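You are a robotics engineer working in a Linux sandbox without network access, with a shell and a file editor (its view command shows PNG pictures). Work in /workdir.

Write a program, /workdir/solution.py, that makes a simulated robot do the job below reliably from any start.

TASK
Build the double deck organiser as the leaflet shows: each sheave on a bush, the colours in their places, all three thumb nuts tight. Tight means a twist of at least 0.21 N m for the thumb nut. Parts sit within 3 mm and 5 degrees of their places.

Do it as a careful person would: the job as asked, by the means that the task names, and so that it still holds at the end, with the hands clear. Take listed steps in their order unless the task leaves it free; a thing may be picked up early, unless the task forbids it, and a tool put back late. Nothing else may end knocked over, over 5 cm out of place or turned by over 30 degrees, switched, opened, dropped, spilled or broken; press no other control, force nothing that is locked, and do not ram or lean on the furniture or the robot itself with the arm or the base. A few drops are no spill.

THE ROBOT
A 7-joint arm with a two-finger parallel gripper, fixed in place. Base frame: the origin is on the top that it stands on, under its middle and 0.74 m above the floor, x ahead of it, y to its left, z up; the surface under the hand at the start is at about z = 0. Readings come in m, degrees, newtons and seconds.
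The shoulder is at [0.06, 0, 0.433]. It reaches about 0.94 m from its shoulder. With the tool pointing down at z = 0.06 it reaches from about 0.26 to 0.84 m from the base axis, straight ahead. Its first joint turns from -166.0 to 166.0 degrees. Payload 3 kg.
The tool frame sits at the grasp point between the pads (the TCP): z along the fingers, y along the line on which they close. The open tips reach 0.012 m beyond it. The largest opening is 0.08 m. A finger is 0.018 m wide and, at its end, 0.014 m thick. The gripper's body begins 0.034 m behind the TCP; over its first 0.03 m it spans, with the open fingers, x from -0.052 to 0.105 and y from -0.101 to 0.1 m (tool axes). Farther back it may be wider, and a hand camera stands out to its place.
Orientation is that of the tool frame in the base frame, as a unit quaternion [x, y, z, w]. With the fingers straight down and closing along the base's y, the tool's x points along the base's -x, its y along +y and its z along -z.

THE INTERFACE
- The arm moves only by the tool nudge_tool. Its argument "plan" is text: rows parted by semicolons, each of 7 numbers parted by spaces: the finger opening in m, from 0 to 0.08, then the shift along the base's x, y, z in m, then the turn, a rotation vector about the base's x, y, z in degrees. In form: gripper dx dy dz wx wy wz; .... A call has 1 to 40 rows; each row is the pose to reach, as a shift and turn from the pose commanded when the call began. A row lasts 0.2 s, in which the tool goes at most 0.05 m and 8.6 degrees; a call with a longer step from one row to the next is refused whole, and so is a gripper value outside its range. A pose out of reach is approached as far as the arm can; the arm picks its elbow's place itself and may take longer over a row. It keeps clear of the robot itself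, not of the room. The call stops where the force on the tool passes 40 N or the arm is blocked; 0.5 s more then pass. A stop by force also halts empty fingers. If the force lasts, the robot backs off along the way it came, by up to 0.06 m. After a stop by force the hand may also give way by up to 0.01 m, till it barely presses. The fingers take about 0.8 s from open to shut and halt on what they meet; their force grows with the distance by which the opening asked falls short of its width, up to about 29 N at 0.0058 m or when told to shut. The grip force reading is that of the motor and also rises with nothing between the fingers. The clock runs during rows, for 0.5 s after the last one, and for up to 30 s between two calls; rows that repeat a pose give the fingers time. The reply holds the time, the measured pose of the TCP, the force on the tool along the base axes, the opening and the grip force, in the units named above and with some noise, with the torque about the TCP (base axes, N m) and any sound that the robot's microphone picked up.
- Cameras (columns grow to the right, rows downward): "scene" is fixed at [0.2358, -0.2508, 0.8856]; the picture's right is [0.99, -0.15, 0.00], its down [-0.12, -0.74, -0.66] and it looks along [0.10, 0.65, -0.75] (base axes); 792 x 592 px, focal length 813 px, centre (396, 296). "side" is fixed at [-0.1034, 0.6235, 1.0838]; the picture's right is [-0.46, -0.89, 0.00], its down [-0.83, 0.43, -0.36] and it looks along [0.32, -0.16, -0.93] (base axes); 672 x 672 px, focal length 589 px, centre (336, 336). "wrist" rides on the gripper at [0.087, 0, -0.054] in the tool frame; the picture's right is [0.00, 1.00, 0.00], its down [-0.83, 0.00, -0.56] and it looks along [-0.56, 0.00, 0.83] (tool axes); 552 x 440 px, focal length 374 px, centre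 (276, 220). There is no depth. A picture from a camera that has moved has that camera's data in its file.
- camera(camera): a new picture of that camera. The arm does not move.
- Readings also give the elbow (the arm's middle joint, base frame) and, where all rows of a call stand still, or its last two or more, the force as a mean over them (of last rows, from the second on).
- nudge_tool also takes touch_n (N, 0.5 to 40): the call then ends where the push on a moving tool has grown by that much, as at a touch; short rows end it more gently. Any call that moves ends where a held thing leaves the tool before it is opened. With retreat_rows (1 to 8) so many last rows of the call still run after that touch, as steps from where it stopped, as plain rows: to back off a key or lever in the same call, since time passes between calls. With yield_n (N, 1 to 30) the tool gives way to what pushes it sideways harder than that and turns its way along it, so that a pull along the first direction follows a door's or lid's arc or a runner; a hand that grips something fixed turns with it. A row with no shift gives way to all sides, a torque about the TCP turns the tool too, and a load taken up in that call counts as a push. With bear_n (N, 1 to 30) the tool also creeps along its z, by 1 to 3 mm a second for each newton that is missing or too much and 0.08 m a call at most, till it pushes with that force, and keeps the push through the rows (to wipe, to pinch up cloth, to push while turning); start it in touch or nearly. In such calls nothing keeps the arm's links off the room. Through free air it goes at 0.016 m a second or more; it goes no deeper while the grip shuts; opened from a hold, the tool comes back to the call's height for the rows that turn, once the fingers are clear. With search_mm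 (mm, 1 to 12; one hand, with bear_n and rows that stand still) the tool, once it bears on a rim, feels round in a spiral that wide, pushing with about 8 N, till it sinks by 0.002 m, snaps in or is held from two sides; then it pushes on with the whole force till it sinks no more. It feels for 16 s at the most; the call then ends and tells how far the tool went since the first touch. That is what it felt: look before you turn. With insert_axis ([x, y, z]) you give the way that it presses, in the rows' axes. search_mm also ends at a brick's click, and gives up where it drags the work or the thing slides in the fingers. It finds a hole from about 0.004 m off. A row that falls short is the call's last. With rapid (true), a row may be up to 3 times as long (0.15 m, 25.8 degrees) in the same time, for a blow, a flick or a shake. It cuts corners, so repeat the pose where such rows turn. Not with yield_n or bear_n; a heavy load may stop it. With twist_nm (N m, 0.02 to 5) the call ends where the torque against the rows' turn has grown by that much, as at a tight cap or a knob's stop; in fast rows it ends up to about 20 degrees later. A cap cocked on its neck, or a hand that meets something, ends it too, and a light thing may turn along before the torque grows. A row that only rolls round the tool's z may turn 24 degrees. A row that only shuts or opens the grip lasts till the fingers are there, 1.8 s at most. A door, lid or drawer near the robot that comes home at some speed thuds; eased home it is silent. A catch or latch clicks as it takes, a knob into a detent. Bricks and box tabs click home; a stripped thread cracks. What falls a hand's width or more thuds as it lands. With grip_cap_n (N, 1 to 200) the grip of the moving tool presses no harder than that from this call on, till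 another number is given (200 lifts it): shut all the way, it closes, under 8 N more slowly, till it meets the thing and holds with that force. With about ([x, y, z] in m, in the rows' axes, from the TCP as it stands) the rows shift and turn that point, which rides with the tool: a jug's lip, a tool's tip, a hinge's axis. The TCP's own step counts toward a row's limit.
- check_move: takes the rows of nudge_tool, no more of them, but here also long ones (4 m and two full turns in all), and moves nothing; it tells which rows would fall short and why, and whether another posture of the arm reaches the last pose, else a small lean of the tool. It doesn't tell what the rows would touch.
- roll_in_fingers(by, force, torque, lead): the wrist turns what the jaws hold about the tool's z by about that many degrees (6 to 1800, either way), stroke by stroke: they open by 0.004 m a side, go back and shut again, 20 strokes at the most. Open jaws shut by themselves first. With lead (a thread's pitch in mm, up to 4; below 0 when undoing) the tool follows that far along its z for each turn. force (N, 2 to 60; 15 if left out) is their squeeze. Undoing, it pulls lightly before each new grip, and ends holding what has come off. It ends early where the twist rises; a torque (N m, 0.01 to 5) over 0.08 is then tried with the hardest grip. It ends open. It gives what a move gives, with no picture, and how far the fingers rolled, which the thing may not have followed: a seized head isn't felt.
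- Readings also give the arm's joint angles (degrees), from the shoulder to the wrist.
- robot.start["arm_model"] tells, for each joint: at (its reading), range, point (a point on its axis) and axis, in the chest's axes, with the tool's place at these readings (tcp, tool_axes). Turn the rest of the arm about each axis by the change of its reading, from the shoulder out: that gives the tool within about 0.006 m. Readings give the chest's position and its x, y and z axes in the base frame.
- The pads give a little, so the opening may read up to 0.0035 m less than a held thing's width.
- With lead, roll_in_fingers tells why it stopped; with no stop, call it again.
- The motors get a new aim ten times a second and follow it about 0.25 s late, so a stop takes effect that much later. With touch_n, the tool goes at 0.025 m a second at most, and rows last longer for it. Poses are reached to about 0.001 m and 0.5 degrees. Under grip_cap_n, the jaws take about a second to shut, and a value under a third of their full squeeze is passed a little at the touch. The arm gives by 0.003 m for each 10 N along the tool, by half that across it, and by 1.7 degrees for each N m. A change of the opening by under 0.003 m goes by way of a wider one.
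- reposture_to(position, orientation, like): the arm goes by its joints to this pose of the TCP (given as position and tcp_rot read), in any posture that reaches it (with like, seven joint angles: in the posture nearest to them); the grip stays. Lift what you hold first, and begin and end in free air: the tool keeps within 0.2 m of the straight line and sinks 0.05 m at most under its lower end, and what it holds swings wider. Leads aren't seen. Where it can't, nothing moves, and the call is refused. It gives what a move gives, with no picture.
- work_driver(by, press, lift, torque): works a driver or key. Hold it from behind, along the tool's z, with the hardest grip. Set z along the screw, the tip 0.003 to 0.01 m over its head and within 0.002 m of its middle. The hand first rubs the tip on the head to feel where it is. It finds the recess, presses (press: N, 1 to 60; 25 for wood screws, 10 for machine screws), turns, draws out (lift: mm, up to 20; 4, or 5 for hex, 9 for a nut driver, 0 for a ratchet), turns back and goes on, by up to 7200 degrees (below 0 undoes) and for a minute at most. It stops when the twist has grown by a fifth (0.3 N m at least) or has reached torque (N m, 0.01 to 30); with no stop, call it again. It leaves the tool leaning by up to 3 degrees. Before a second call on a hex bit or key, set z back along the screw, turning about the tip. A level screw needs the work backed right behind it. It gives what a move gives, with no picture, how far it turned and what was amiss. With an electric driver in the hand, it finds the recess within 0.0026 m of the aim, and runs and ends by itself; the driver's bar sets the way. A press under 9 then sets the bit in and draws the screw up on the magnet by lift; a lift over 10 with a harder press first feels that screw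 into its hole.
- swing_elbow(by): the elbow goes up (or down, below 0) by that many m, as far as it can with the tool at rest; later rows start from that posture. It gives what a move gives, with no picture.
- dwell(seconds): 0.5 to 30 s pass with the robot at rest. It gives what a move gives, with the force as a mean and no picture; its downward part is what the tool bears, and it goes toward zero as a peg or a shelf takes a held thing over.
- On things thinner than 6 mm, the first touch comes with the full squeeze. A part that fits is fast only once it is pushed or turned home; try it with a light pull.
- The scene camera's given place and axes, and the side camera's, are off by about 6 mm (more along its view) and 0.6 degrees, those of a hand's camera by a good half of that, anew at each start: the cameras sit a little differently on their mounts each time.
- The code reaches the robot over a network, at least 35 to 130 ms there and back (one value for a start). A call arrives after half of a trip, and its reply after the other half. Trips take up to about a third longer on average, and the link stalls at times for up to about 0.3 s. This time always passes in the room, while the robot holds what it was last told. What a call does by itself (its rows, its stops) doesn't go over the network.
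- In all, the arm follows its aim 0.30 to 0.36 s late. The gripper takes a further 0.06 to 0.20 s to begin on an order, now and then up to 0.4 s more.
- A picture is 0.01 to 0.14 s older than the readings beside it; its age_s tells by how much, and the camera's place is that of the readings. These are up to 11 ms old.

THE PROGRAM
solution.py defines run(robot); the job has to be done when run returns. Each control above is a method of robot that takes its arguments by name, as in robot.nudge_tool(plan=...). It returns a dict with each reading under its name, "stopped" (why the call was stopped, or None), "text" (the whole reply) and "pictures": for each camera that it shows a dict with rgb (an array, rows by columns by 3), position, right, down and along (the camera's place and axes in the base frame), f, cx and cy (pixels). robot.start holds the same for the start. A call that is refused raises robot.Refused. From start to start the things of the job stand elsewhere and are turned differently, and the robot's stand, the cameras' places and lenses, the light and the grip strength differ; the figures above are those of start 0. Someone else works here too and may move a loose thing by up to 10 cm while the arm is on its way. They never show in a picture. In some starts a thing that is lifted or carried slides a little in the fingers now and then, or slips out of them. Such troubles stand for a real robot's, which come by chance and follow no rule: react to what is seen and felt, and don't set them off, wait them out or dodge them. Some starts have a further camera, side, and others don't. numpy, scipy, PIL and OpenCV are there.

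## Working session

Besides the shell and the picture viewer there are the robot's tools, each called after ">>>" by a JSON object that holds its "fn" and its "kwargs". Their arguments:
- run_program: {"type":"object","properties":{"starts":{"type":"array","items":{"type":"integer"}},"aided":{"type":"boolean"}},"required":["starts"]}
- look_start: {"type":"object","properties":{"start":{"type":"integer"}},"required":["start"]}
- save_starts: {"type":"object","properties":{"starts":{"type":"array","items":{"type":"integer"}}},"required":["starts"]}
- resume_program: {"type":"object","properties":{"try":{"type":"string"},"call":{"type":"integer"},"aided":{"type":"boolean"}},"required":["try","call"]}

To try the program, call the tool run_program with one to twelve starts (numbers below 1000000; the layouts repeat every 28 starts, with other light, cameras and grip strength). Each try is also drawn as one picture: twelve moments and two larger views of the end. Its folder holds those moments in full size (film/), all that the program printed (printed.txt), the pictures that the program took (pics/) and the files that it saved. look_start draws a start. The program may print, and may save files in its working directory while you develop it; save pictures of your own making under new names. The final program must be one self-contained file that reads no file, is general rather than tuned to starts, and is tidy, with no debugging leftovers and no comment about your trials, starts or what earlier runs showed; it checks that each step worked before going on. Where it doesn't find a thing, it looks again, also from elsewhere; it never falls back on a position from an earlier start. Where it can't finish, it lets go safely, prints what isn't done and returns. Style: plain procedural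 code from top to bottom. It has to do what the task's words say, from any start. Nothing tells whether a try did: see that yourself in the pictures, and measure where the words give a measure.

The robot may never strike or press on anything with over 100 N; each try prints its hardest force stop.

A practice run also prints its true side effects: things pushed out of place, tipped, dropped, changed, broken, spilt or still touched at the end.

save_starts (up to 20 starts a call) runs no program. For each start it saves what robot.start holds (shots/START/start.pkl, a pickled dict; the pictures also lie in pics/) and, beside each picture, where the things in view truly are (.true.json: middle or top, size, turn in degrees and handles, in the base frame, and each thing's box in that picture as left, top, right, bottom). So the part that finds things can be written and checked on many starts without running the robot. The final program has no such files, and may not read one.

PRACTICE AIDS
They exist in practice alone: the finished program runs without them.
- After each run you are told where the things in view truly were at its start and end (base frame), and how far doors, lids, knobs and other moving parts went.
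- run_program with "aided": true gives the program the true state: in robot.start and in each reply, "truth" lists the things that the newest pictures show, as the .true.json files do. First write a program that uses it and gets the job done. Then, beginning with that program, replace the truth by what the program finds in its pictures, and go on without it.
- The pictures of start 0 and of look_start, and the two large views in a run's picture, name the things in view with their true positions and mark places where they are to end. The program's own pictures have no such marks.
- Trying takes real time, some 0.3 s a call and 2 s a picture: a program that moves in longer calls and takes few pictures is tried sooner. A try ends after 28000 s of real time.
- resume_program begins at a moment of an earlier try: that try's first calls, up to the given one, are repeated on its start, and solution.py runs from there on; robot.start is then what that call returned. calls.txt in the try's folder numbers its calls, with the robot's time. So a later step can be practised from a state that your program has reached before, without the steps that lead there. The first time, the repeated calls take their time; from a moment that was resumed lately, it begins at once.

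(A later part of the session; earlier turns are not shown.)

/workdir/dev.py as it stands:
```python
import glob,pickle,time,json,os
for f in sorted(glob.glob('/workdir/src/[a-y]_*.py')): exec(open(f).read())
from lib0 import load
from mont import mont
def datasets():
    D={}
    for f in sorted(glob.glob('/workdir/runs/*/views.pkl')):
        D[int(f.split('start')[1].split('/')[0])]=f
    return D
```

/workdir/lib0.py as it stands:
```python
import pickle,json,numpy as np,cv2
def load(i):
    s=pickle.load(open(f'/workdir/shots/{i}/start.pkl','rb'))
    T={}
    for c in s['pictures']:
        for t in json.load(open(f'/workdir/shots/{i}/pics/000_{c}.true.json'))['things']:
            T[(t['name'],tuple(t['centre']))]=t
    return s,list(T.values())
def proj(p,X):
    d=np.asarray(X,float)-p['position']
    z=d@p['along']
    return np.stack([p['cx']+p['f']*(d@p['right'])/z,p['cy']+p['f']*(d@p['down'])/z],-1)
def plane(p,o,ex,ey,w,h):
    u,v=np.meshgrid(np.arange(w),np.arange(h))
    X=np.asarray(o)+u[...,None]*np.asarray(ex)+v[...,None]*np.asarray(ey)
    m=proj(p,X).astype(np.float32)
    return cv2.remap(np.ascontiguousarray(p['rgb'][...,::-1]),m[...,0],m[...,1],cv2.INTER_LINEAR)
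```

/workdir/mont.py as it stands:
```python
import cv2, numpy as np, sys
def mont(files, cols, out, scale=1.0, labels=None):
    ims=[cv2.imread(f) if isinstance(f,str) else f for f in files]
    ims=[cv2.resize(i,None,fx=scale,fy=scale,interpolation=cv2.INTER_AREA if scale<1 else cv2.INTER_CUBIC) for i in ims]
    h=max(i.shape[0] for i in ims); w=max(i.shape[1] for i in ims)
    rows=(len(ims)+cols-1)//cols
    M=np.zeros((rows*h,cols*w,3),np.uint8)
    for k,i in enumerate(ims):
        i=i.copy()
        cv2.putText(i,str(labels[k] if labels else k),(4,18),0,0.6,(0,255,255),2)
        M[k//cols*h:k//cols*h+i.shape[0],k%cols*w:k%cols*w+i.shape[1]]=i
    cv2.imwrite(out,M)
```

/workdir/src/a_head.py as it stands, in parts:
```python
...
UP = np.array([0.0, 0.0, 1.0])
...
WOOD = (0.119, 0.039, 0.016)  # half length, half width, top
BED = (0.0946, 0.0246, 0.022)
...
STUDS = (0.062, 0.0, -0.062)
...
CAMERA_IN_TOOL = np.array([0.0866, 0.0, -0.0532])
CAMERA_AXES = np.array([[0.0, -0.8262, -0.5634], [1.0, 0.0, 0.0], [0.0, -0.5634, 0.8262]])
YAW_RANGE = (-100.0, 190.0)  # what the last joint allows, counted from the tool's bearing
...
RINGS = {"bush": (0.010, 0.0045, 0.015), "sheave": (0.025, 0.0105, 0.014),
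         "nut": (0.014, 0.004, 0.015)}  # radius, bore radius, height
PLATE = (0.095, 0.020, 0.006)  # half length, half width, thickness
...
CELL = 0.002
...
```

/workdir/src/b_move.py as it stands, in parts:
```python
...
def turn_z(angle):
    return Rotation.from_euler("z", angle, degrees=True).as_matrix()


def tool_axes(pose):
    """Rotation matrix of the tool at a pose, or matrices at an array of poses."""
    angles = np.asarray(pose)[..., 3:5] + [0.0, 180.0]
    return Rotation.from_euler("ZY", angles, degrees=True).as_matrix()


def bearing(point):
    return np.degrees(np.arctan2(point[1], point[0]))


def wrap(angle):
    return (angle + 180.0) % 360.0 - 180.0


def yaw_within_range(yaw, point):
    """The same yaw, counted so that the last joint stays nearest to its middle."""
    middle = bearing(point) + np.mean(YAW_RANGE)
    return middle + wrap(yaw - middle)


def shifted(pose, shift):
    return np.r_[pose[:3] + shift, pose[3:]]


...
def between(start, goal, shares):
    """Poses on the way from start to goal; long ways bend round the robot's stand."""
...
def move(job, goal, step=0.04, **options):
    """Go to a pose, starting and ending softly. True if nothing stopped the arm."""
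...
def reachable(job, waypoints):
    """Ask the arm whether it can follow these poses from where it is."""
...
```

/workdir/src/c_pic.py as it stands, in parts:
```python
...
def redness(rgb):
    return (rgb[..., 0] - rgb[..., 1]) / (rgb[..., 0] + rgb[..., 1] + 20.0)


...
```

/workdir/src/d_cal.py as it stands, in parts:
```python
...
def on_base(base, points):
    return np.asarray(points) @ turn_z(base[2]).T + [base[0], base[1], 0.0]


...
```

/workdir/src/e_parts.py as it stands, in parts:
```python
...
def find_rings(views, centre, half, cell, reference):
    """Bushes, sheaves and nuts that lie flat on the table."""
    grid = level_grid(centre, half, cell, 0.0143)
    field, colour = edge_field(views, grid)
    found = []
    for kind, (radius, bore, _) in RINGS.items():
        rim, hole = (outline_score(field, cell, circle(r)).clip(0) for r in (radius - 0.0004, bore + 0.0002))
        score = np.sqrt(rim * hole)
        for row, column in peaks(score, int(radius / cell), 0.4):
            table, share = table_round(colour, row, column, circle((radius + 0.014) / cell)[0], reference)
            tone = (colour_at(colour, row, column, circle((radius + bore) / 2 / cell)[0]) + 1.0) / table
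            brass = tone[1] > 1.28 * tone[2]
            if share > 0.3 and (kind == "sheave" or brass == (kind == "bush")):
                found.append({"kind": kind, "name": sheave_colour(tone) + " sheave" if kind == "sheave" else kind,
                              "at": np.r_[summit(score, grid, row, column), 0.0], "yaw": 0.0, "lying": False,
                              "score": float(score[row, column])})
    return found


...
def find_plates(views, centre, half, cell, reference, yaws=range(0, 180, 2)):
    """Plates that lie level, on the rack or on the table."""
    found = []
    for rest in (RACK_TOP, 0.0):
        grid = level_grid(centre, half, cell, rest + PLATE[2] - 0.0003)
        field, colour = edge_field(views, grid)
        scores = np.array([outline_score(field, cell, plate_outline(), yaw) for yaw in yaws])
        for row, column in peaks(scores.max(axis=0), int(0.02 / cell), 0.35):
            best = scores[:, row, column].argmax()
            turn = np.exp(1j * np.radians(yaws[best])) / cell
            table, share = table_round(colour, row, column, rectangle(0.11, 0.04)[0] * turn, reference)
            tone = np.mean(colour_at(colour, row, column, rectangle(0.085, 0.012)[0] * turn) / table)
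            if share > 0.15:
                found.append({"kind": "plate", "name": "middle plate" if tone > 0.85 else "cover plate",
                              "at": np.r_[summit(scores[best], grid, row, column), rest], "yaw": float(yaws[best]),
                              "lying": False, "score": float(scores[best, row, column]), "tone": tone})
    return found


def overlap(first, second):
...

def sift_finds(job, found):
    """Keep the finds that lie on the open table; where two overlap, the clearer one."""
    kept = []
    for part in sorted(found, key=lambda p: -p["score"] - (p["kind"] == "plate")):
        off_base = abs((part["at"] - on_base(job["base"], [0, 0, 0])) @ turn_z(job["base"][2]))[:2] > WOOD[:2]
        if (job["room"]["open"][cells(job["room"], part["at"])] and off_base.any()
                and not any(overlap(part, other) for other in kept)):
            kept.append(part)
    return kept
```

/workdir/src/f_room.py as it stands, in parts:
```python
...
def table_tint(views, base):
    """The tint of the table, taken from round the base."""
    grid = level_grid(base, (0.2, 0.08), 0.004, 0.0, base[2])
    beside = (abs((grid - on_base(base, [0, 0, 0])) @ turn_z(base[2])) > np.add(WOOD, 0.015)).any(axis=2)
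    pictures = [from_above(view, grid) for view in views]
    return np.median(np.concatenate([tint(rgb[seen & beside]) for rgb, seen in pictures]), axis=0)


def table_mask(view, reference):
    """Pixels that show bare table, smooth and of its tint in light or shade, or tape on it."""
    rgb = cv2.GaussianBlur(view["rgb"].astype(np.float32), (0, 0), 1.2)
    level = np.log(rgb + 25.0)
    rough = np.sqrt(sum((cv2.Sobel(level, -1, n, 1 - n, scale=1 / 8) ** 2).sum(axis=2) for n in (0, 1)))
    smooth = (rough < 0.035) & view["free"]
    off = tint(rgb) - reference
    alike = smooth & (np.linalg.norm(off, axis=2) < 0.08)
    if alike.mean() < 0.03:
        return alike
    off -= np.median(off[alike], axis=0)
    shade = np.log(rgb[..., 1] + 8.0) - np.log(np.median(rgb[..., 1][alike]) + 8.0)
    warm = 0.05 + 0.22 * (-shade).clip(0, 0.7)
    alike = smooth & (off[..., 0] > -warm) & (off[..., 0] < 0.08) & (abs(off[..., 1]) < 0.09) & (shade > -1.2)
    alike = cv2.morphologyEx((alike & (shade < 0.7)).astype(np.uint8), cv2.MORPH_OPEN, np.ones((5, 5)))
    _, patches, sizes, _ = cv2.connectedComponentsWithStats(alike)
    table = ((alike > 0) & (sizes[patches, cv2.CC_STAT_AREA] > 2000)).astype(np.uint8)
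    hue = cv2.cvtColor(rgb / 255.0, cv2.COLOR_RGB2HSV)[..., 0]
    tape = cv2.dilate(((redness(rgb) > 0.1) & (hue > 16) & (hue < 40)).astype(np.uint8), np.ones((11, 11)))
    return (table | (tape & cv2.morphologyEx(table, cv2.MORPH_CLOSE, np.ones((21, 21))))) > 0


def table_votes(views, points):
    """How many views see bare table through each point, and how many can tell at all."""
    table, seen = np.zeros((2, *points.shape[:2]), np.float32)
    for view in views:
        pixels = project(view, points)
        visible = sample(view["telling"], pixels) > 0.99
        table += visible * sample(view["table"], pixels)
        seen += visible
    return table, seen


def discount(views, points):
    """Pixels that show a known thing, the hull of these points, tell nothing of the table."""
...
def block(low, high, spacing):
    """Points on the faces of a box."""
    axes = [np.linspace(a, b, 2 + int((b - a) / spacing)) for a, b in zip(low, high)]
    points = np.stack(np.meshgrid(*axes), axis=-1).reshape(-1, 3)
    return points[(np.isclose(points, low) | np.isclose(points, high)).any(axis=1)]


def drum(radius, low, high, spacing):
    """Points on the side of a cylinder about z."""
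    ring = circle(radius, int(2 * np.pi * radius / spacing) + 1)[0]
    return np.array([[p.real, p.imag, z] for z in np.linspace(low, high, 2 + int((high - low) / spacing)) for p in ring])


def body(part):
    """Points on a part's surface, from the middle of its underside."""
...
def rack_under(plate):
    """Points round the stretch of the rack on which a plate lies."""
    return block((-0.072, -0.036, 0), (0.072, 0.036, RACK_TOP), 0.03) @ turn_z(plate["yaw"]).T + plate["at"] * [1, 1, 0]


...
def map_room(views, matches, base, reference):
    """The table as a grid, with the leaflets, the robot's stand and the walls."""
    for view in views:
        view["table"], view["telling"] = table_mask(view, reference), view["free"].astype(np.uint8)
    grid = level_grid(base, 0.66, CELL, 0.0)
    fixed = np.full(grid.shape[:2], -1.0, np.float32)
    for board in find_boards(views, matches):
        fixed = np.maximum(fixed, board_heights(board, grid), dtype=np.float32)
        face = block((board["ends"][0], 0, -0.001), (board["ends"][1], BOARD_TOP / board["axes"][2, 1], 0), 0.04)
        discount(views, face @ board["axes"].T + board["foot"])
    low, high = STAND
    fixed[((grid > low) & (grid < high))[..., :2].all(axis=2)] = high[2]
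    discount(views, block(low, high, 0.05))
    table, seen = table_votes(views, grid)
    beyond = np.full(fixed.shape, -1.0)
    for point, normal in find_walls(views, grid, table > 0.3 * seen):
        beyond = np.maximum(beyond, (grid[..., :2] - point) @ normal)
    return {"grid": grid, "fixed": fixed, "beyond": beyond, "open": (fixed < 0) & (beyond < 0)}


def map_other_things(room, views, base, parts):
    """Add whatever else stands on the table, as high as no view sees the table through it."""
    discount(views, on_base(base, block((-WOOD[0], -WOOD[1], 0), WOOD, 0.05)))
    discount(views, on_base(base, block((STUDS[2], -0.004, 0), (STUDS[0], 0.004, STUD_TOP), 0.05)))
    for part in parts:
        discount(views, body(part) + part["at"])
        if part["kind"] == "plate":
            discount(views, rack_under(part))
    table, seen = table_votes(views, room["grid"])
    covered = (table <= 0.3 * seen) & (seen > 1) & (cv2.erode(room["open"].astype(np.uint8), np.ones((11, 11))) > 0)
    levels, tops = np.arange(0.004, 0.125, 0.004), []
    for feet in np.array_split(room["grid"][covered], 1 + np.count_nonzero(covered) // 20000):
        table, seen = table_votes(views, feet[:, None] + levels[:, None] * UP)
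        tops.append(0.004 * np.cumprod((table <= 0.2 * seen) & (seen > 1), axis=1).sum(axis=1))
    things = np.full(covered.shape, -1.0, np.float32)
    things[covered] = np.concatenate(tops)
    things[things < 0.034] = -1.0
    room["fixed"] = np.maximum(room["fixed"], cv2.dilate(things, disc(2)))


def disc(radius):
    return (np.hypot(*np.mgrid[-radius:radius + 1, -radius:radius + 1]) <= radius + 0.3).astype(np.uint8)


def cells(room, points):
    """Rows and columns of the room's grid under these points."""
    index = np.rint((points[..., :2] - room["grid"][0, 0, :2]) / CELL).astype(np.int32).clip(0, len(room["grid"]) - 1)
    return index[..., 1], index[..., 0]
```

View /workdir/v/a.png

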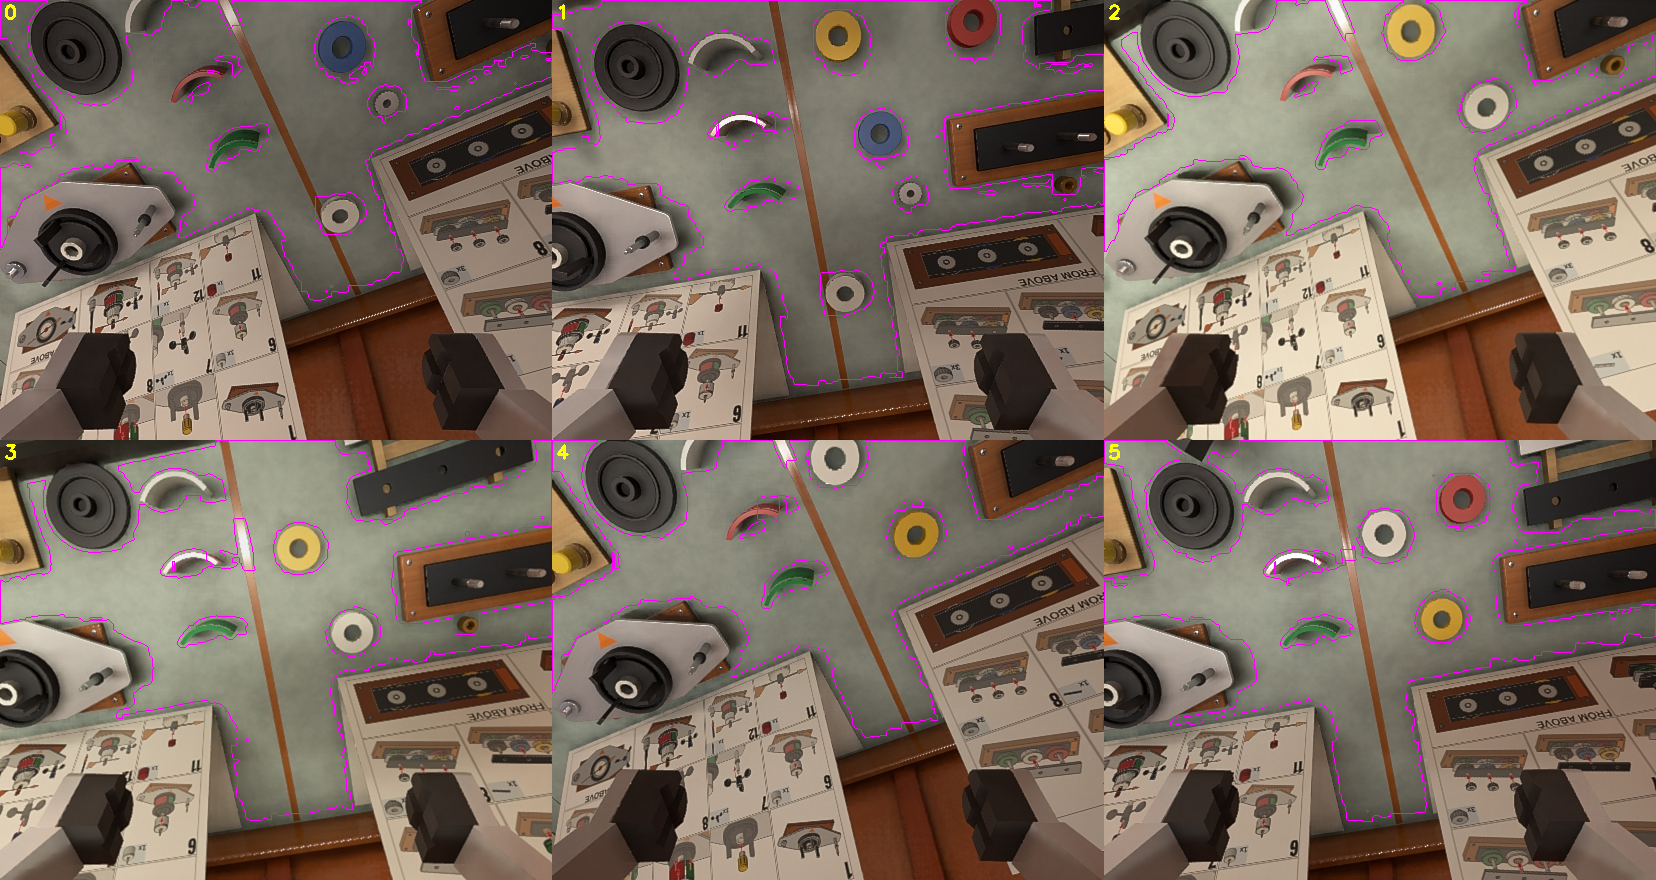

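```bash
cd /workdir && python3 - <<'E'
s=open('src/f_room.py').read()
old=s[s.index("    _, patches, sizes, _ = cv2.connectedComponentsWithStats(alike)"):s.index("def table_votes")]
new='''    table = long_patches(alike, 70)
    hue = cv2.cvtColor(rgb / 255.0, cv2.COLOR_RGB2HSV)[..., 0]
    tape = long_patches(((redness(rgb) > 0.1) & (hue > 16) & (hue < 40)).astype(np.uint8), 100)
    return (table | (cv2.dilate(tape, np.ones((11, 11))) & cv2.morphologyEx(table, cv2.MORPH_CLOSE, np.ones((21, 21))))) > 0


'''
s=s.replace(old,new)
s=s.replace('''def table_mask(view''','''def long_patches(mask, pixels):
    _, patches, boxes, _ = cv2.connectedComponentsWithStats(mask)
    return mask * (np.hypot(boxes[:, cv2.CC_STAT_WIDTH], boxes[:, cv2.CC_STAT_HEIGHT]) > pixels)[patches]


def table_mask(view''')
open('src/f_room.py','w').write(s)
E
python3 t.py
```

```text
0 20 [2.2 8.  0.9] mid 0.83 tone 1.37 z0.014 e1.3 cov 0.69 tone 0.33 z0.014 e0.8 ?cover plate0.37(-0.395,0.200) ?nut0.74(0.077,-0.297) ?black sheave0.53(-0.466,-0.158) ?bush0.44(-0.494,0.074)
13 19 [1.6 7.7 0.6] mid 0.86 tone 1.52 z0.014 e0.6 cov 0.61 tone 0.44 z0.014 e0.2 ?nut0.85(0.077,-0.263) ?black sheave0.50(-0.467,-0.157) ?bush0.41(-0.494,0.074)
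21 19 [1.4 8.2 1. ] mid 0.89 tone 1.56 z0.014 e0.4 cov 0.66 tone 0.42 z0.014 e0.7 ?nut0.68(0.163,0.026) ?nut0.51(-0.629,0.044) ?bush0.41(-0.494,0.074)
15 19 [1.5 8.1 1. ] mid 0.86 tone 1.48 z0.014 e0.7 cov 0.67 tone 0.37 z0.014 e0.5 ?nut0.63(0.123,0.062) ?nut0.62(-0.634,0.046) ?black sheave0.51(-0.465,-0.157)
2 20 [1.6 7.8 0.8] mid 0.87 tone 1.47 z0.014 e0.4 cov 0.68 tone 0.36 z0.014 e0.6 ?nut0.83(0.075,-0.314) ?black sheave0.54(-0.465,-0.157) ?nut0.46(-0.631,0.044) ?bush0.44(-0.494,0.074)
23 20 [1.5 8.3 1.1] mid 0.90 tone 1.50 z0.014 e0.2 cov 0.67 tone 0.42 z0.014 e0.4 ?nut0.72(0.260,-0.004) ?nut0.53(-0.633,0.046) ?black sheave0.53(-0.467,-0.158) ?bush0.41(-0.494,0.074)
26 20 [2.1 9.6 0.8] mid 0.86 tone 1.43 z0.014 e0.8 cov 0.68 tone 0.38 z0.014 e1.0 ?cover plate0.38(-0.395,0.201) ?nut0.60(0.270,-0.226) ?black sheave0.51(-0.467,-0.158) ?bush0.41(-0.494,0.074)
9 20 [1.8 8.4 0.9] mid 0.89 tone 1.56 z0.014 e0.3 cov 0.65 tone 0.46 z0.014 e0.7 ?nut0.63(0.255,-0.190) ?nut0.56(-0.634,0.045) ?black sheave0.54(-0.465,-0.156) ?bush0.41(-0.494,0.074)
```

View /workdir/v/a.png

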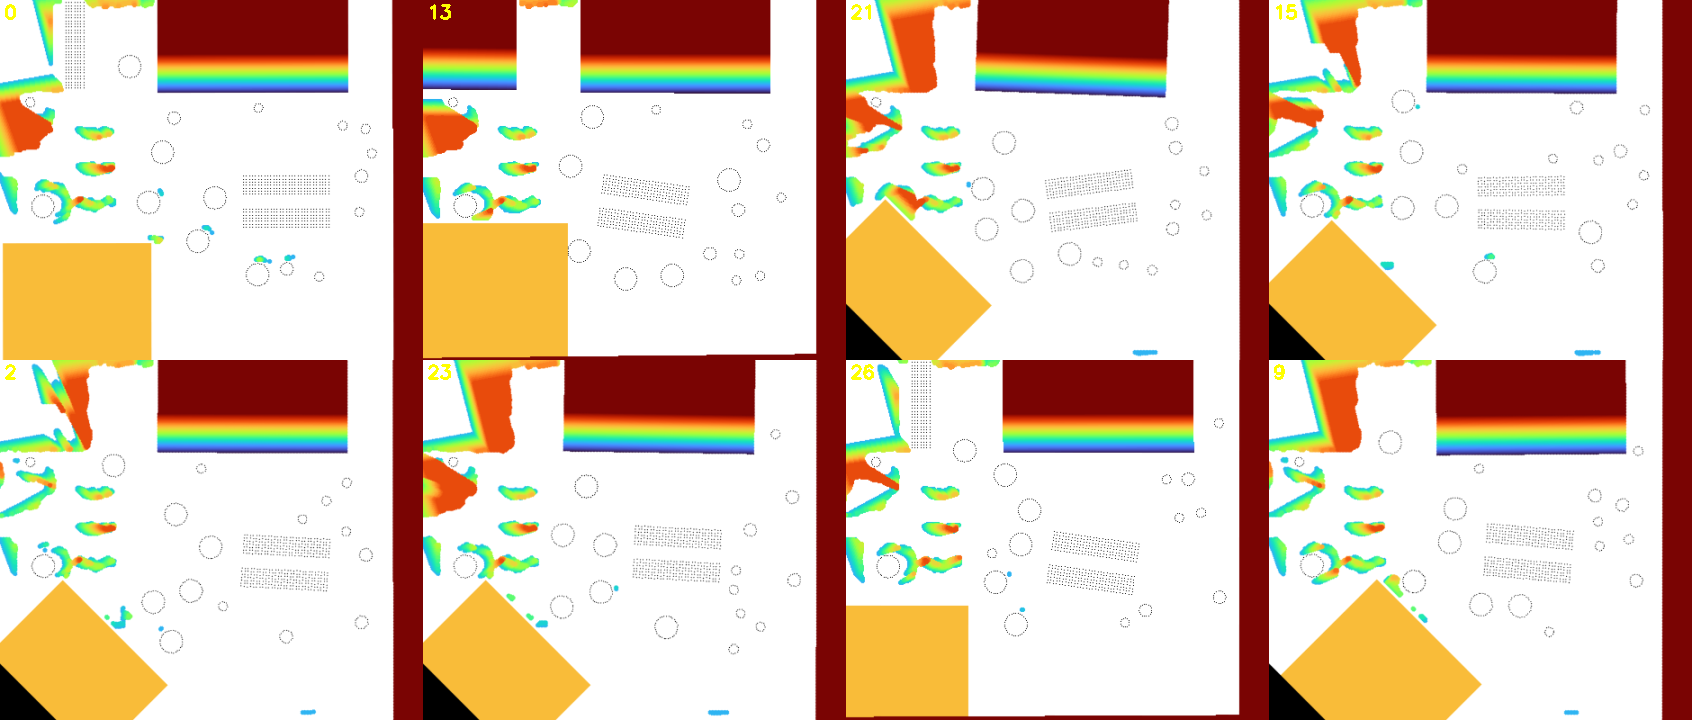

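```bash
cd /workdir && python3 - <<'E'
s=open('src/f_room.py').read()
s=s.replace('''    things[things < 0.034] = -1.0
''','''    things[long_patches((things > 0.032).astype(np.uint8), 22) == 0] = -1.0
''')
s=s.replace('''    discount(views, block(low, high, 0.05))
''','''    discount(views, block(np.subtract(low, (0.03, 0.03, 0.06)), np.add(high, (0.03, 0.03, 0.0)), 0.05))
''')
s=s.replace('''"open": (fixed < 0) & (beyond < 0)}''','''"open": (fixed < 0) & (beyond < 0),
            "bare": table > 0.3 * seen}''')
open('src/f_room.py','w').write(s)
s=open('src/a_head.py').read()
s+='''WALL_GAP = 0.011  # from the table's edge to the wall behind it
WORK_AREA = (0.43, 0.48)  # how far from the base its parts can lie

# The hand, in the tool's frame: corners of boxes, and how thick a finger is up from its tip.
HAND = (((-0.022, -0.104, -0.100), (0.022, 0.101, -0.035)), ((-0.032, -0.075, -0.100), (0.032, 0.075, -0.060)),
        ((-0.052, -0.016, -0.085), (-0.030, 0.016, -0.045)), ((0.030, -0.012, -0.100), (0.090, 0.012, -0.075)),
        ((-0.030, -0.085, -0.150), (0.030, -0.040, -0.105)))
CAMERA_BODY = ((-0.016, -0.011, -0.030), (0.016, 0.013, -0.002))
FINGER = ((0.012, 0.016), (0.0, 0.019), (-0.012, 0.023), (-0.024, 0.026))
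TIP = 0.012
SHOULDER = np.array([0.06, 0.0, 0.433])
MARGINS = (0.002, 0.004, 0.006, 0.008, 0.012)
HOVER = 0.085
'''
open('src/a_head.py','w').write(s)
s=open('src/e_parts.py').read()
s=s.replace(''', "tone": tone})''','''})''')
s=s[:s.index("def sift_finds")]+'''def sift_finds(job, found):
    """Keep the finds that lie on the open table; where two overlap, the clearer one."""
    kept = []
    for part in sorted(found, key=lambda p: -p["score"] - (p["kind"] == "plate")):
        from_base = abs((part["at"] - on_base(job["base"], [0, 0, 0])) @ turn_z(job["base"][2]))[:2]
        if (job["room"]["open"][cells(job["room"], part["at"])] and (from_base > WOOD[:2]).any()
                and (from_base < WORK_AREA).all() and not any(overlap(part, other) for other in kept)):
            kept.append(part)
    return kept
'''
s=s.replace("int(0.02 / cell), 0.35)","int(0.02 / cell), 0.45)").replace("int(radius / cell), 0.4)","int(radius / cell), 0.45)")
open('src/e_parts.py','w').write(s)
E
cat > src/h_plan.py <<'E'


# ---------------------------------------------------------------- planning

def hand_points(opening):
    """Points on the fingers and between their tips, the gripper, its camera and the wrist."""
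    finger = np.concatenate([block((-0.009, opening / 2, z - 0.012), (0.009, opening / 2 + thick, z), 0.006)
                             for z, thick in FINGER])
    return np.concatenate([finger, finger * [1, -1, 1], block((-0.008, -opening / 2, 0.01), (0.008, opening / 2, TIP), 0.008),
                           block(*CAMERA_BODY, 0.007) @ CAMERA_AXES.T + CAMERA_IN_TOOL,
                           *(block(low, high, 0.009) for low, high in HAND),
                           drum(0.046, -0.15, -0.105, 0.015), drum(0.055, -0.29, -0.15, 0.02)])


def height_map(job, without=None):
    """How high everything stands but the part that is to be gripped; -1 over bare table."""
    room = job["room"]
    solids = job["built"] + [body(part) + part["at"] for part in job["parts"] if part is not without]
    if without is None or without["kind"] != "plate":
        solids += job["racks"]
    heights = np.full(room["fixed"].shape, -1.0, np.float32)
    for points in sorted(solids, key=lambda p: p[:, 2].max()):
        cv2.fillConvexPoly(heights, cv2.convexHull(np.column_stack(cells(room, points)[::-1])), points[:, 2].max())
    heights[room["beyond"] > WALL_GAP] = 9.0
    return np.maximum(heights, room["fixed"])


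def with_margins(heights):
    return [cv2.dilate(heights, disc(round(margin / CELL))) + margin for margin in MARGINS]


def clearance(room, levels, points, poses):
    """For each pose, the widest margin by which these points of the tool keep off everything."""
    world = points.astype(np.float32) @ tool_axes(poses).astype(np.float32).transpose(0, 2, 1)
    world += poses[:, None, :3]
    under = np.ravel_multi_index(cells(room, world), levels[0].shape)
    passed = sum((world[..., 2] > level.take(under)).all(axis=1) for level in levels)
    return np.r_[0.0, MARGINS][passed * (world[..., 2].min(axis=1) > 0.001)]


def in_sight(room, heights, eyes, target):
    points = target + np.linspace(0.05, 1.0, 60)[:, None, None] * (eyes - target)
    return (points[..., 2] > heights[cells(room, points)]).all(axis=0)


def arm_strain(poses):
    """How far the wrist would be outside the range in which the arm is at ease."""
    axes = tool_axes(poses)
    flange = poses[:, :3] - 0.21 * axes[..., 2] - SHOULDER
    inward = -flange + axes[..., 2] * (flange * axes[..., 2]).sum(axis=1, keepdims=True)
    distance = np.linalg.norm(flange + 0.088 * inward / np.linalg.norm(inward, axis=1, keepdims=True), axis=1)
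    return np.maximum(0.25 - distance, distance - 0.68).clip(0)


def width_of(part):
    return 2 * (PLATE[1] if part["kind"] == "plate" else RINGS[part["kind"]][0])


def height_of(part):
    return PLATE[2] if part["kind"] == "plate" else RINGS[part["kind"]][2]


def grip_poses(part, tilt, aside):
    """Poses all round a part, or both along it, with the part so far to one side of the jaws' middle."""
    yaws = part["yaw"] + np.arange(0.0, 360.0, 180.0 if part["kind"] == "plate" or part["lying"] else 5.0)
    yaws = yaw_within_range(yaws, part["at"])
    yaws = yaws[abs(yaws - bearing(part["at"]) - np.mean(YAW_RANGE)) < np.ptp(YAW_RANGE) / 2]
    poses = np.column_stack([np.zeros((len(yaws), 3)), yaws, np.full(len(yaws), tilt)])
    tips = max(0.0018 - part["at"][2], -0.002) if part["kind"] == "plate" else 0.003
    pads = tips + 0.006 * np.cos(np.radians(tilt)) + 0.009 * abs(np.sin(np.radians(tilt)))
    pads = max(pads, width_of(part) / 2) if part["lying"] else pads
    poses[:, :3] = part["at"] + pads * UP - tool_axes(poses) @ [0.0, aside, TIP - 0.006]
    return poses


def grip_choices(job, part, tilts, asides):
    """Ways to grip a part that keep clear of everything else, best first."""
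    heights = height_map(job, part)
    levels, choices = with_margins(heights), []
    for aside in asides:
        for gap in (0.003,) if aside else (0.006, 0.003):
            opening = min(width_of(part) + 2 * (gap + abs(aside)), 0.08)
            points = hand_points(opening)
            for tilt in tilts:
                poses = grip_poses(part, tilt, aside)
                margins = clearance(job["room"], levels, points, poses)
                eyes = poses[:, :3] + HOVER * UP + tool_axes(poses) @ CAMERA_IN_TOOL
                hidden = ~in_sight(job["room"], heights, eyes, part["at"] + height_of(part) * UP)
                lean = -abs(tilt - 12) / 20 if part["lying"] else abs(tilt) / 20
                costs = (0.016 / margins.clip(1e-6) + 0.003 / gap + lean + 60 * abs(aside) + 3 * hidden
                         + 80 * arm_strain(poses) + abs(poses[:, 3] - job["pose"][3]) / 300)
                choices += [{"cost": cost, "pose": pose, "opening": opening, "square": tilt == 0 and aside == 0}
                            for cost, pose in zip(costs, poses) if cost < 20]
    return sorted(choices, key=lambda choice: choice["cost"])


def way_is_clear(job, levels, points, stops):
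    """A wide margin all the way; only its ends may be as tight as they are."""
    legs = []
    for start, goal in zip(stops, stops[1:]):
        length = np.linalg.norm(goal[:3] - start[:3]) + np.radians(abs(goal[3:] - start[3:])) @ [0.11, 0.25]
        legs.append(between(start, goal, np.linspace(0, 1, 2 + int(length / 0.012))))
    poses = np.concatenate(legs)
    margins = clearance(job["room"], levels, points, poses)
    needed = np.full(len(poses), MARGINS[-1])
    for end in (0, -1):
        needed[np.linalg.norm(poses[:, :2] - poses[end, :2], axis=1) < 0.04] = 0.0
    tight = max(min(margins[0], margins[-1]) - 0.0021, 0.001 * (margins[0] > 0))
    return (margins >= np.maximum(needed, tight)).all() and margins[-1] > 0


def find_way(job, goal, then=()):
    """Stops on the lowest clear way to a goal, turning over the base if there is no room elsewhere."""
    start = job["pose"]
    points = hand_points(job["opening"])
    if job["held"]:
        points = np.r_[points, job["held"]["points"]]
    levels = with_margins(height_map(job))
    asked = 0
    for rise in (0.0, 0.03, 0.07, 0.12, 0.18, 0.25):
        height = max(start[2], goal[2]) + rise
        first, last = (np.r_[pose[:2], height, pose[3:]] for pose in (start, goal))
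        hubs = [np.r_[job["base"][:2] * share, height] for share in (1.0, 0.75)]
        for middle in [[], *([np.r_[hub, start[3:]], np.r_[hub, goal[3:]]] for hub in hubs)]:
            stops = [start, first, *middle, last, goal]
            stops = [stop for before, stop in zip(stops, stops[1:]) if abs(stop - before).max() > 1e-4] or [goal]
            if asked < 3 and way_is_clear(job, levels, points, [start, *stops]):
                if reachable(job, [*stops, *then]):
                    return stops
                asked += 1
    return None


def travel(job, goal, then=()):
    """Go to a goal from which the arm can go on through the poses in then. None if there is no way."""
    if job["reading"]["elbow"][2] < 0.5:
        job["reading"] = job["robot"].swing_elbow(by=0.25)
    stops = find_way(job, goal, then)
    return stops and all(move(job, stop, 0.03) for stop in stops)


def hover_for(job, choices):
    """Go over the best of these grips that the arm can reach; None if there is none."""
    refused = []
    for choice in choices:
        pose = choice["pose"]
        if len(refused) < 8 and not any(abs(pose[3] - other[3]) < 18 and abs(pose[4] - other[4]) < 10 for other in refused):
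            arrived = travel(job, shifted(pose, HOVER * UP), [pose])
            if arrived is not None:
                return choice if arrived else None
            refused.append(pose)
    return None
E
cat > t3.py <<'E'
exec(open('dev.py').read())
for s in datasets():
    V,M,m,B=pickle.load(open(f'v/cal{s}.pkl','rb')); t=time.time()
    ref=table_tint(V,B); W=V[:10]
    R=map_room(W,M,B,ref); job={'base':B,'room':R,'pose':np.array([0,0,0,B[2],0])}
    P=job['parts']=sift_finds(job,find_rings(W,B,.5,.001,ref)+find_plates(W,B,.45,.002,ref))
    map_other_things(R,W,B,P)
    pickle.dump((R,P,ref),open(f'v/room{s}.pkl','wb'))
    job['racks']=[rack_under(p) for p in P if p['kind']=='plate']
    job['built']=[on_base(B,block((-WOOD[0],-WOOD[1],0),WOOD,.05)),on_base(B,block((-BED[0],-BED[1],0),BED,.05))]+[on_base(B,drum(.004,0,.08,.004)+[x,0,0]) for x in STUDS]
    print(s,len(P),end=': ')
    for p in P:
        t=time.time()
        C=grip_choices(job,p,(0,),(0,))
        if not C or C[0]['cost']>4:
            C2=grip_choices(job,p,(0,6,-6,12,-12,18,-18,25,-25,32,40),(0,.012,-.012,.026,-.026))
            q=(p['at']-[B[0],B[1],0])@turn_z(B[2])
            print(f"\n   {p['name']} ({q[0]:.3f},{-q[1]:.3f}) up {C[0]['cost'] if C else 99:.1f}", [(round(c['cost'],1),round(c['pose'][3]-B[2]),c['pose'][4],round(c['opening'],3)) for c in C2[:2]],round(time.time()-t,1),end='')
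    print()
E
python3 t3.py
```

```text
0 17: 
   cover plate (0.075,-0.110) up 99.0 [(np.float64(4.4), 0, np.float64(25.0), 0.052), (np.float64(4.6), 0, np.float64(32.0), 0.046)] 0.1
   white sheave (-0.272,0.153) up 4.6 [(np.float64(4.6), -40, np.float64(0.0), 0.062), (np.float64(4.8), -35, np.float64(-6.0), 0.08)] 0.8
   bush (0.265,-0.040) up 9.1 [(np.float64(2.9), -15, np.float64(-6.0), 0.032), (np.float64(3.2), -15, np.float64(-12.0), 0.032)] 0.8
13 17: 
   blue sheave (-0.214,-0.257) up 99.0 [(np.float64(4.5), 0, np.float64(40.0), 0.062), (np.float64(4.5), -5, np.float64(32.0), 0.062)] 0.8
21 17: 
   middle plate (-0.011,-0.182) up 4.2 [(np.float64(4.2), -367, np.float64(0.0), 0.046), (np.float64(4.4), -367, np.float64(0.0), 0.052)] 0.1
   cover plate (-0.020,-0.108) up 5.7 [(np.float64(5.7), -367, np.float64(0.0), 0.052), (np.float64(6.2), -367, np.float64(0.0), 0.046)] 0.1
   yellow sheave (-0.257,-0.118) up 5.7 [(np.float64(3.6), -360, np.float64(12.0), 0.062), (np.float64(4.0), -365, np.float64(18.0), 0.062)] 0.9
15 17: 
   cover plate (-0.000,-0.113) up 4.5 [(np.float64(4.5), -1, np.float64(0.0), 0.052), (np.float64(5.0), -1, np.float64(0.0), 0.046)] 0.2
   yellow sheave (-0.263,-0.161) up 4.0 [(np.float64(3.1), 0, np.float64(25.0), 0.062), (np.float64(3.1), -5, np.float64(25.0), 0.062)] 1.4
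   bush (0.070,-0.052) up 8.8 [(np.float64(8.8), 90, np.float64(0.0), 0.032), (np.float64(9.1), 90, np.float64(6.0), 0.032)] 1.1
   bush (0.272,-0.089) up 99.0 [(np.float64(2.4), 0, np.float64(-12.0), 0.032), (np.float64(2.7), 0, np.float64(-18.0), 0.032)] 0.8
   bush (0.274,0.057) up 99.0 [(np.float64(2.8), 10, np.float64(-18.0), 0.032), (np.float64(3.1), 0, np.float64(-12.0), 0.032)] 0.8
2 17: 
   cover plate (0.076,-0.113) up 8.5 [(np.float64(3.9), 3, np.float64(18.0), 0.046), (np.float64(4.1), 3, np.float64(18.0), 0.052)] 0.1
   blue sheave (-0.308,0.066) up 8.7 [(np.float64(3.5), -20, np.float64(18.0), 0.062), (np.float64(3.8), -105, np.float64(6.0), 0.062)] 0.9
   bush (0.111,-0.053) up 8.7 [(np.float64(5.4), 80, np.float64(-12.0), 0.032), (np.float64(5.4), -100, np.float64(12.0), 0.032)] 1.4
23 17: 
   cover plate (0.005,-0.093) up 99.0 [] 0.2
   bush (0.222,0.136) up 99.0 [(np.float64(6.4), -5, np.float64(0.0), 0.078), (np.float64(6.6), -10, np.float64(0.0), 0.078)] 1.3
   green sheave (-0.252,-0.248) up 4.7 [(np.float64(3.2), -15, np.float64(25.0), 0.062), (np.float64(3.2), -10, np.float64(25.0), 0.062)] 0.9
   nut (0.264,-0.188) up 4.5 [(np.float64(2.1), 0, np.float64(-6.0), 0.04), (np.float64(2.2), 5, np.float64(-6.0), 0.04)] 1.0
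26 17: 
   cover plate (-0.007,-0.114) up 4.5 [(np.float64(4.5), 8, np.float64(0.0), 0.052), (np.float64(4.6), 8, np.float64(32.0), 0.046)] 0.2
   bush (0.152,0.035) up 4.7 [(np.float64(3.9), 130, np.float64(6.0), 0.032), (np.float64(3.9), -50, np.float64(-12.0), 0.032)] 1.3
   nut (0.270,-0.226) up 99.0 [(np.float64(2.4), 0, np.float64(-12.0), 0.04), (np.float64(2.4), -5, np.float64(-12.0), 0.04)] 0.9
   bush (0.268,0.161) up 99.0 [] 1.0
9 17: 
   cover plate (0.019,-0.091) up 99.0 [(np.float64(8.8), 5, np.float64(6.0), 0.052), (np.float64(9.3), 5, np.float64(6.0), 0.046)] 0.1
   yellow sheave (-0.238,-0.192) up 99.0 [(np.float64(3.9), -15, np.float64(40.0), 0.062), (np.float64(3.9), -20, np.float64(40.0), 0.062)] 0.9
   bush (0.260,0.099) up 99.0 [(np.float64(9.8), 10, np.float64(0.0), 0.05), (np.float64(10.6), 10, np.float64(0.0), 0.078)] 0.9
```

```bash
cd /workdir && cat > t4.py <<'E'
exec(open('dev.py').read())
import sys
def axes6(p):
    return Rotation.from_euler("ZYX",np.c_[p[:,3],p[:,4]+180,p[:,5]],degrees=True).as_matrix()
for s,uv in ((26,(0.268,0.161)),(9,(0.260,0.099)),(23,(0.222,0.136))):
    V,M,m,B=pickle.load(open(f'v/cal{s}.pkl','rb')); R,P,ref=pickle.load(open(f'v/room{s}.pkl','rb'))
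    job={'base':B,'room':R,'parts':P,'racks':[],'built':[]}
    part=min(P,key=lambda p:np.linalg.norm(((p['at']-[B[0],B[1],0])@turn_z(B[2]))[:2]*[1,-1]-uv))
    H=height_map(job,part); L=with_margins(H); res=[]
    for aside in (0,.014,-.014,.027,-.027):
      pts=hand_points(.026+2*abs(aside)).astype(np.float32)
      for along in (0,.005,-.005):
        for roll in (0,8,-8,16,-16):
          for tilt in (0,4,-4,8,-8,14,-14,20,-20,30,40):
            yaws=B[2]+np.r_[np.arange(-40,41,4),np.arange(140,221,4)]
            p=np.c_[np.zeros((len(yaws),3)),yaws,np.full(len(yaws),tilt),np.full(len(yaws),roll)]
            A=axes6(p); p[:,:3]=part['at']+0.009*UP-A@[along,aside,.006]
            w=pts@A.transpose(0,2,1).astype(np.float32)+p[:,None,:3].astype(np.float32)
            lift=(0.003-w[...,2].min(axis=1)).clip(0); w[...,2]+=lift[:,None]
            u=np.ravel_multi_index(cells(R,w),H.shape)
            k=sum((w[...,2]>l.take(u)).all(axis=1) for l in L)*(lift<.005)
            for i in np.nonzero(k)[0]: res.append((int(k[i]),aside,along,roll,tilt,round(yaws[i]-B[2])))
    res.sort(key=lambda r:(-r[0],abs(r[3]),abs(r[1])))
    print(s,len(res),res[:6]); print('  no roll',[r for r in res if r[3]==0][:6]); print('  no aside',[r for r in res if r[1]==0][:6])
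E
python3 t4.py
```

```text
26 0 []
  no roll []
  no aside []
9 39 [(4, -0.027, 0.005, 0, 0, 16), (3, -0.027, 0.005, 0, 0, 12), (2, -0.014, 0.005, 0, 0, 8), (2, -0.014, 0.005, 0, 0, 12), (2, -0.027, 0, 0, 0, 20), (2, -0.027, 0.005, 0, 0, 8)]
  no roll [(4, -0.027, 0.005, 0, 0, 16), (3, -0.027, 0.005, 0, 0, 12), (2, -0.014, 0.005, 0, 0, 8), (2, -0.014, 0.005, 0, 0, 12), (2, -0.027, 0, 0, 0, 20), (2, -0.027, 0.005, 0, 0, 8)]
  no aside [(2, 0, 0.005, 8, 0, 8), (1, 0, 0.005, 0, 0, 4), (1, 0, 0, 8, 0, 12), (1, 0, 0.005, 8, 0, 4), (1, 0, 0.005, 8, 0, 12), (1, 0, -0.005, 8, 4, 12)]
23 120 [(5, -0.027, 0, 0, 4, -8), (5, -0.027, 0.005, 0, 4, -12), (5, -0.027, 0.005, 0, 4, -8), (4, -0.014, 0.005, 0, 4, -12), (4, -0.027, 0, 0, 4, -12), (4, -0.027, 0, 0, 4, -4)]
  no roll [(5, -0.027, 0, 0, 4, -8), (5, -0.027, 0.005, 0, 4, -12), (5, -0.027, 0.005, 0, 4, -8), (4, -0.014, 0.005, 0, 4, -12), (4, -0.027, 0, 0, 4, -12), (4, -0.027, 0, 0, 4, -4)]
  no aside [(3, 0, 0, 8, 4, -12), (3, 0, 0.005, 8, 4, -16), (3, 0, 0.005, 8, 4, -12), (2, 0, 0.005, 8, 0, -12), (2, 0, -0.005, 8, 8, -12), (2, 0, -0.005, 8, 8, -8)]
```

```bash
cd /workdir && python3 - <<'E'
s=open('src/h_plan.py').read()
a=s.index("def grip_poses"); b=s.index("def way_is_clear")
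s=s[:a]+'''def grip_poses(part, tilt, along, aside):
    """Poses all round a part, or both ways along it, with the part so far off the jaws' middle."""
    yaws = part["yaw"] + np.arange(0.0, 360.0, 180.0 if part["kind"] == "plate" or part["lying"] else 5.0)
    yaws = yaw_within_range(yaws, part["at"])
    yaws = yaws[abs(yaws - bearing(part["at"]) - np.mean(YAW_RANGE)) < np.ptp(YAW_RANGE) / 2]
    poses = np.column_stack([np.zeros((len(yaws), 3)), yaws, np.full(len(yaws), tilt)])
    tips = max(0.0018 - part["at"][2], -0.0005) if part["kind"] == "plate" else 0.003
    tips = height_of(part) if abs(aside) > 0.04 else tips
    pads = tips + 0.006 * np.cos(np.radians(tilt)) + 0.009 * abs(np.sin(np.radians(tilt)))
    pads = max(pads, width_of(part) / 2) if part["lying"] else pads
    level = tool_axes(poses * [1, 1, 1, 1, 0])
    poses[:, :3] = part["at"] + pads * UP - level @ [along, aside, 0.0] - tool_axes(poses) @ [0.0, 0.0, TIP - 0.006]
    return poses


def grip_offsets(part, awkward):
    """Where a part may be between the open jaws: (along, aside, opening, cost).
    Beyond the jaws, a finger tip comes down on top of it to draw it out."""
    width = width_of(part)
    slack = (0.08 - width) / 2 - 0.003
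    alongs = (0.0, 0.012, -0.012, 0.024, -0.024) if part["kind"] == "plate" else (0.0, 0.004, -0.004)
    offsets = [(0.0, 0.006, 0.0), (0.0, 0.003, 0.5)]
    if awkward or part["kind"] == "plate":
        offsets += [(share * slack, 0.003, 1.5 + abs(share)) for share in (0.5, -0.5, 1.0, -1.0)]
    if awkward and part["kind"] != "plate" and not part["lying"]:
        offsets += [(side * (0.0375 + width / 2), 0.0, 5.0) for side in (1, -1)]
    return [(along, aside, min(width + 2 * (gap + abs(aside)), 0.08), cost + 1.2 * abs(along) / max(alongs))
            for along in alongs for aside, gap, cost in offsets]


def grip_choices(job, part, tilts, offsets):
    """Ways to grip a part that keep clear of everything else, best first."""
    heights = height_map(job, part)
    levels, choices = with_margins(heights), []
    for along, aside, opening, cost in offsets:
        points = hand_points(opening)
        for tilt in tilts:
            poses = grip_poses(part, tilt, along, aside)
            margins = clearance(job["room"], levels, points, poses)
            eyes = poses[:, :3] + HOVER * UP + tool_axes(poses) @ CAMERA_IN_TOOL
            hidden = ~in_sight(job["room"], heights, eyes, part["at"] + height_of(part) * UP)
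            lean = 2 - abs(tilt - 12) / 18 if part["lying"] else abs(tilt) / 20
            costs = (cost + 0.016 / margins.clip(1e-6) + lean + 3 * hidden + 80 * arm_strain(poses)
                     + abs(poses[:, 3] - job["pose"][3]) / 300)
            choices += [{"cost": total, "pose": pose, "opening": opening, "aside": aside}
                        for total, pose in zip(costs, poses) if total < 25]
    return sorted(choices, key=lambda choice: choice["cost"])


'''+s[b:]
open('src/h_plan.py','w').write(s)
open('src/a_head.py','a').write("TILTS = (0, 6, -6, 12, -12, 18, -18, 25, -25, 35, 45)\n")
s=open('t3.py').read()
s=s.replace("grip_choices(job,p,(0,),(0,))","grip_choices(job,p,(0,),grip_offsets(p,False))").replace("grip_choices(job,p,(0,6,-6,12,-12,18,-18,25,-25,32,40),(0,.012,-.012,.026,-.026))","grip_choices(job,p,TILTS,grip_offsets(p,True))")
s=s.replace("(round(c['cost'],1),round(c['pose'][3]-B[2]),c['pose'][4],round(c['opening'],3))","f\"c{c['cost']:.1f} y{wrap(c['pose'][3]-B[2]):.0f} t{c['pose'][4]:.0f} as{c['aside']:.3f}\"")
s=s.replace("""    ref=table_tint(V,B); W=V[:10]
    R=map_room(W,M,B,ref); job={'base':B,'room':R,'pose':np.array([0,0,0,B[2],0])}
    P=job['parts']=sift_finds(job,find_rings(W,B,.5,.001,ref)+find_plates(W,B,.45,.002,ref))
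    map_other_things(R,W,B,P)
    pickle.dump((R,P,ref),open(f'v/room{s}.pkl','wb'))
""","""    R,P,ref=pickle.load(open(f'v/room{s}.pkl','rb')); job={'base':B,'room':R,'pose':np.array([0,0,0,B[2],0]),'parts':P}
""")
open('t3.py','w').write(s)
E
python3 t3.py
```

```text
0 17: 
   white sheave (-0.272,0.153) up 4.1 ['c4.1 y-40 t0 as0.000', 'c4.6 y-40 t0 as0.000'] 4.8
   bush (0.265,-0.040) up 4.2 ['c2.4 y-15 t-6 as0.000', 'c2.7 y-15 t-12 as0.000'] 5.1
13 17: 
   blue sheave (-0.214,-0.257) up 99.0 ['c3.1 y0 t35 as0.000', 'c3.6 y0 t35 as0.000'] 3.8
21 17: 
   cover plate (-0.020,-0.108) up 5.2 ['c5.2 y-7 t0 as0.000', 'c5.7 y-7 t0 as0.000'] 0.5
   yellow sheave (-0.257,-0.118) up 5.1 ['c3.1 y-0 t12 as0.000', 'c3.5 y-5 t18 as0.000'] 4.0
15 17: 
   cover plate (-0.000,-0.113) up 4.0 ['c4.0 y-1 t0 as0.000', 'c4.2 y-1 t-6 as0.000'] 0.5
   bush (0.070,-0.052) up 4.2 ['c4.2 y90 t0 as0.000', 'c4.7 y90 t0 as0.000'] 4.2
   bush (0.272,-0.089) up 9.2 ['c1.9 y0 t-12 as0.000', 'c2.2 y0 t-18 as0.000'] 3.9
   bush (0.274,0.057) up 99.0 ['c2.3 y10 t-18 as0.000', 'c2.6 y0 t-12 as0.000'] 3.6
2 17: 
   blue sheave (-0.308,0.066) up 4.2 ['c3.0 y-20 t18 as0.000', 'c3.3 y-105 t6 as0.000'] 4.7
   bush (0.111,-0.053) up 4.1 ['c4.1 y85 t0 as0.000', 'c4.2 y90 t0 as0.000'] 4.5
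23 17: 
   cover plate (0.005,-0.093) up 99.0 ['c8.9 y3 t6 as0.000', 'c9.4 y3 t6 as0.000'] 1.0
   bush (0.222,0.136) up 11.9 ['c6.3 y-5 t0 as-0.027', 'c6.3 y0 t0 as-0.048'] 4.2
   green sheave (-0.252,-0.248) up 4.2 ['c2.7 y-15 t25 as0.000', 'c2.7 y-10 t25 as0.000'] 5.2
26 17: 
   bush (0.152,0.035) up 4.2 ['c3.4 y130 t6 as0.000', 'c3.4 y-50 t-12 as0.000'] 5.2
   nut (0.270,-0.226) up 5.2 ['c1.9 y0 t-12 as0.000', 'c1.9 y-5 t-12 as0.000'] 5.0
   bush (0.268,0.161) up 99.0 ['c12.9 y-5 t-6 as-0.048', 'c14.6 y0 t0 as-0.048'] 3.7
9 17: 
   cover plate (0.019,-0.091) up 99.0 ['c8.3 y5 t6 as0.000', 'c8.8 y5 t6 as0.000'] 0.8
   yellow sheave (-0.238,-0.192) up 8.2 ['c3.1 y-20 t35 as0.000', 'c3.2 y-25 t35 as0.000'] 4.2
   bush (0.260,0.099) up 9.2 ['c6.4 y15 t0 as-0.027', 'c6.6 y20 t0 as-0.027'] 5.2
```

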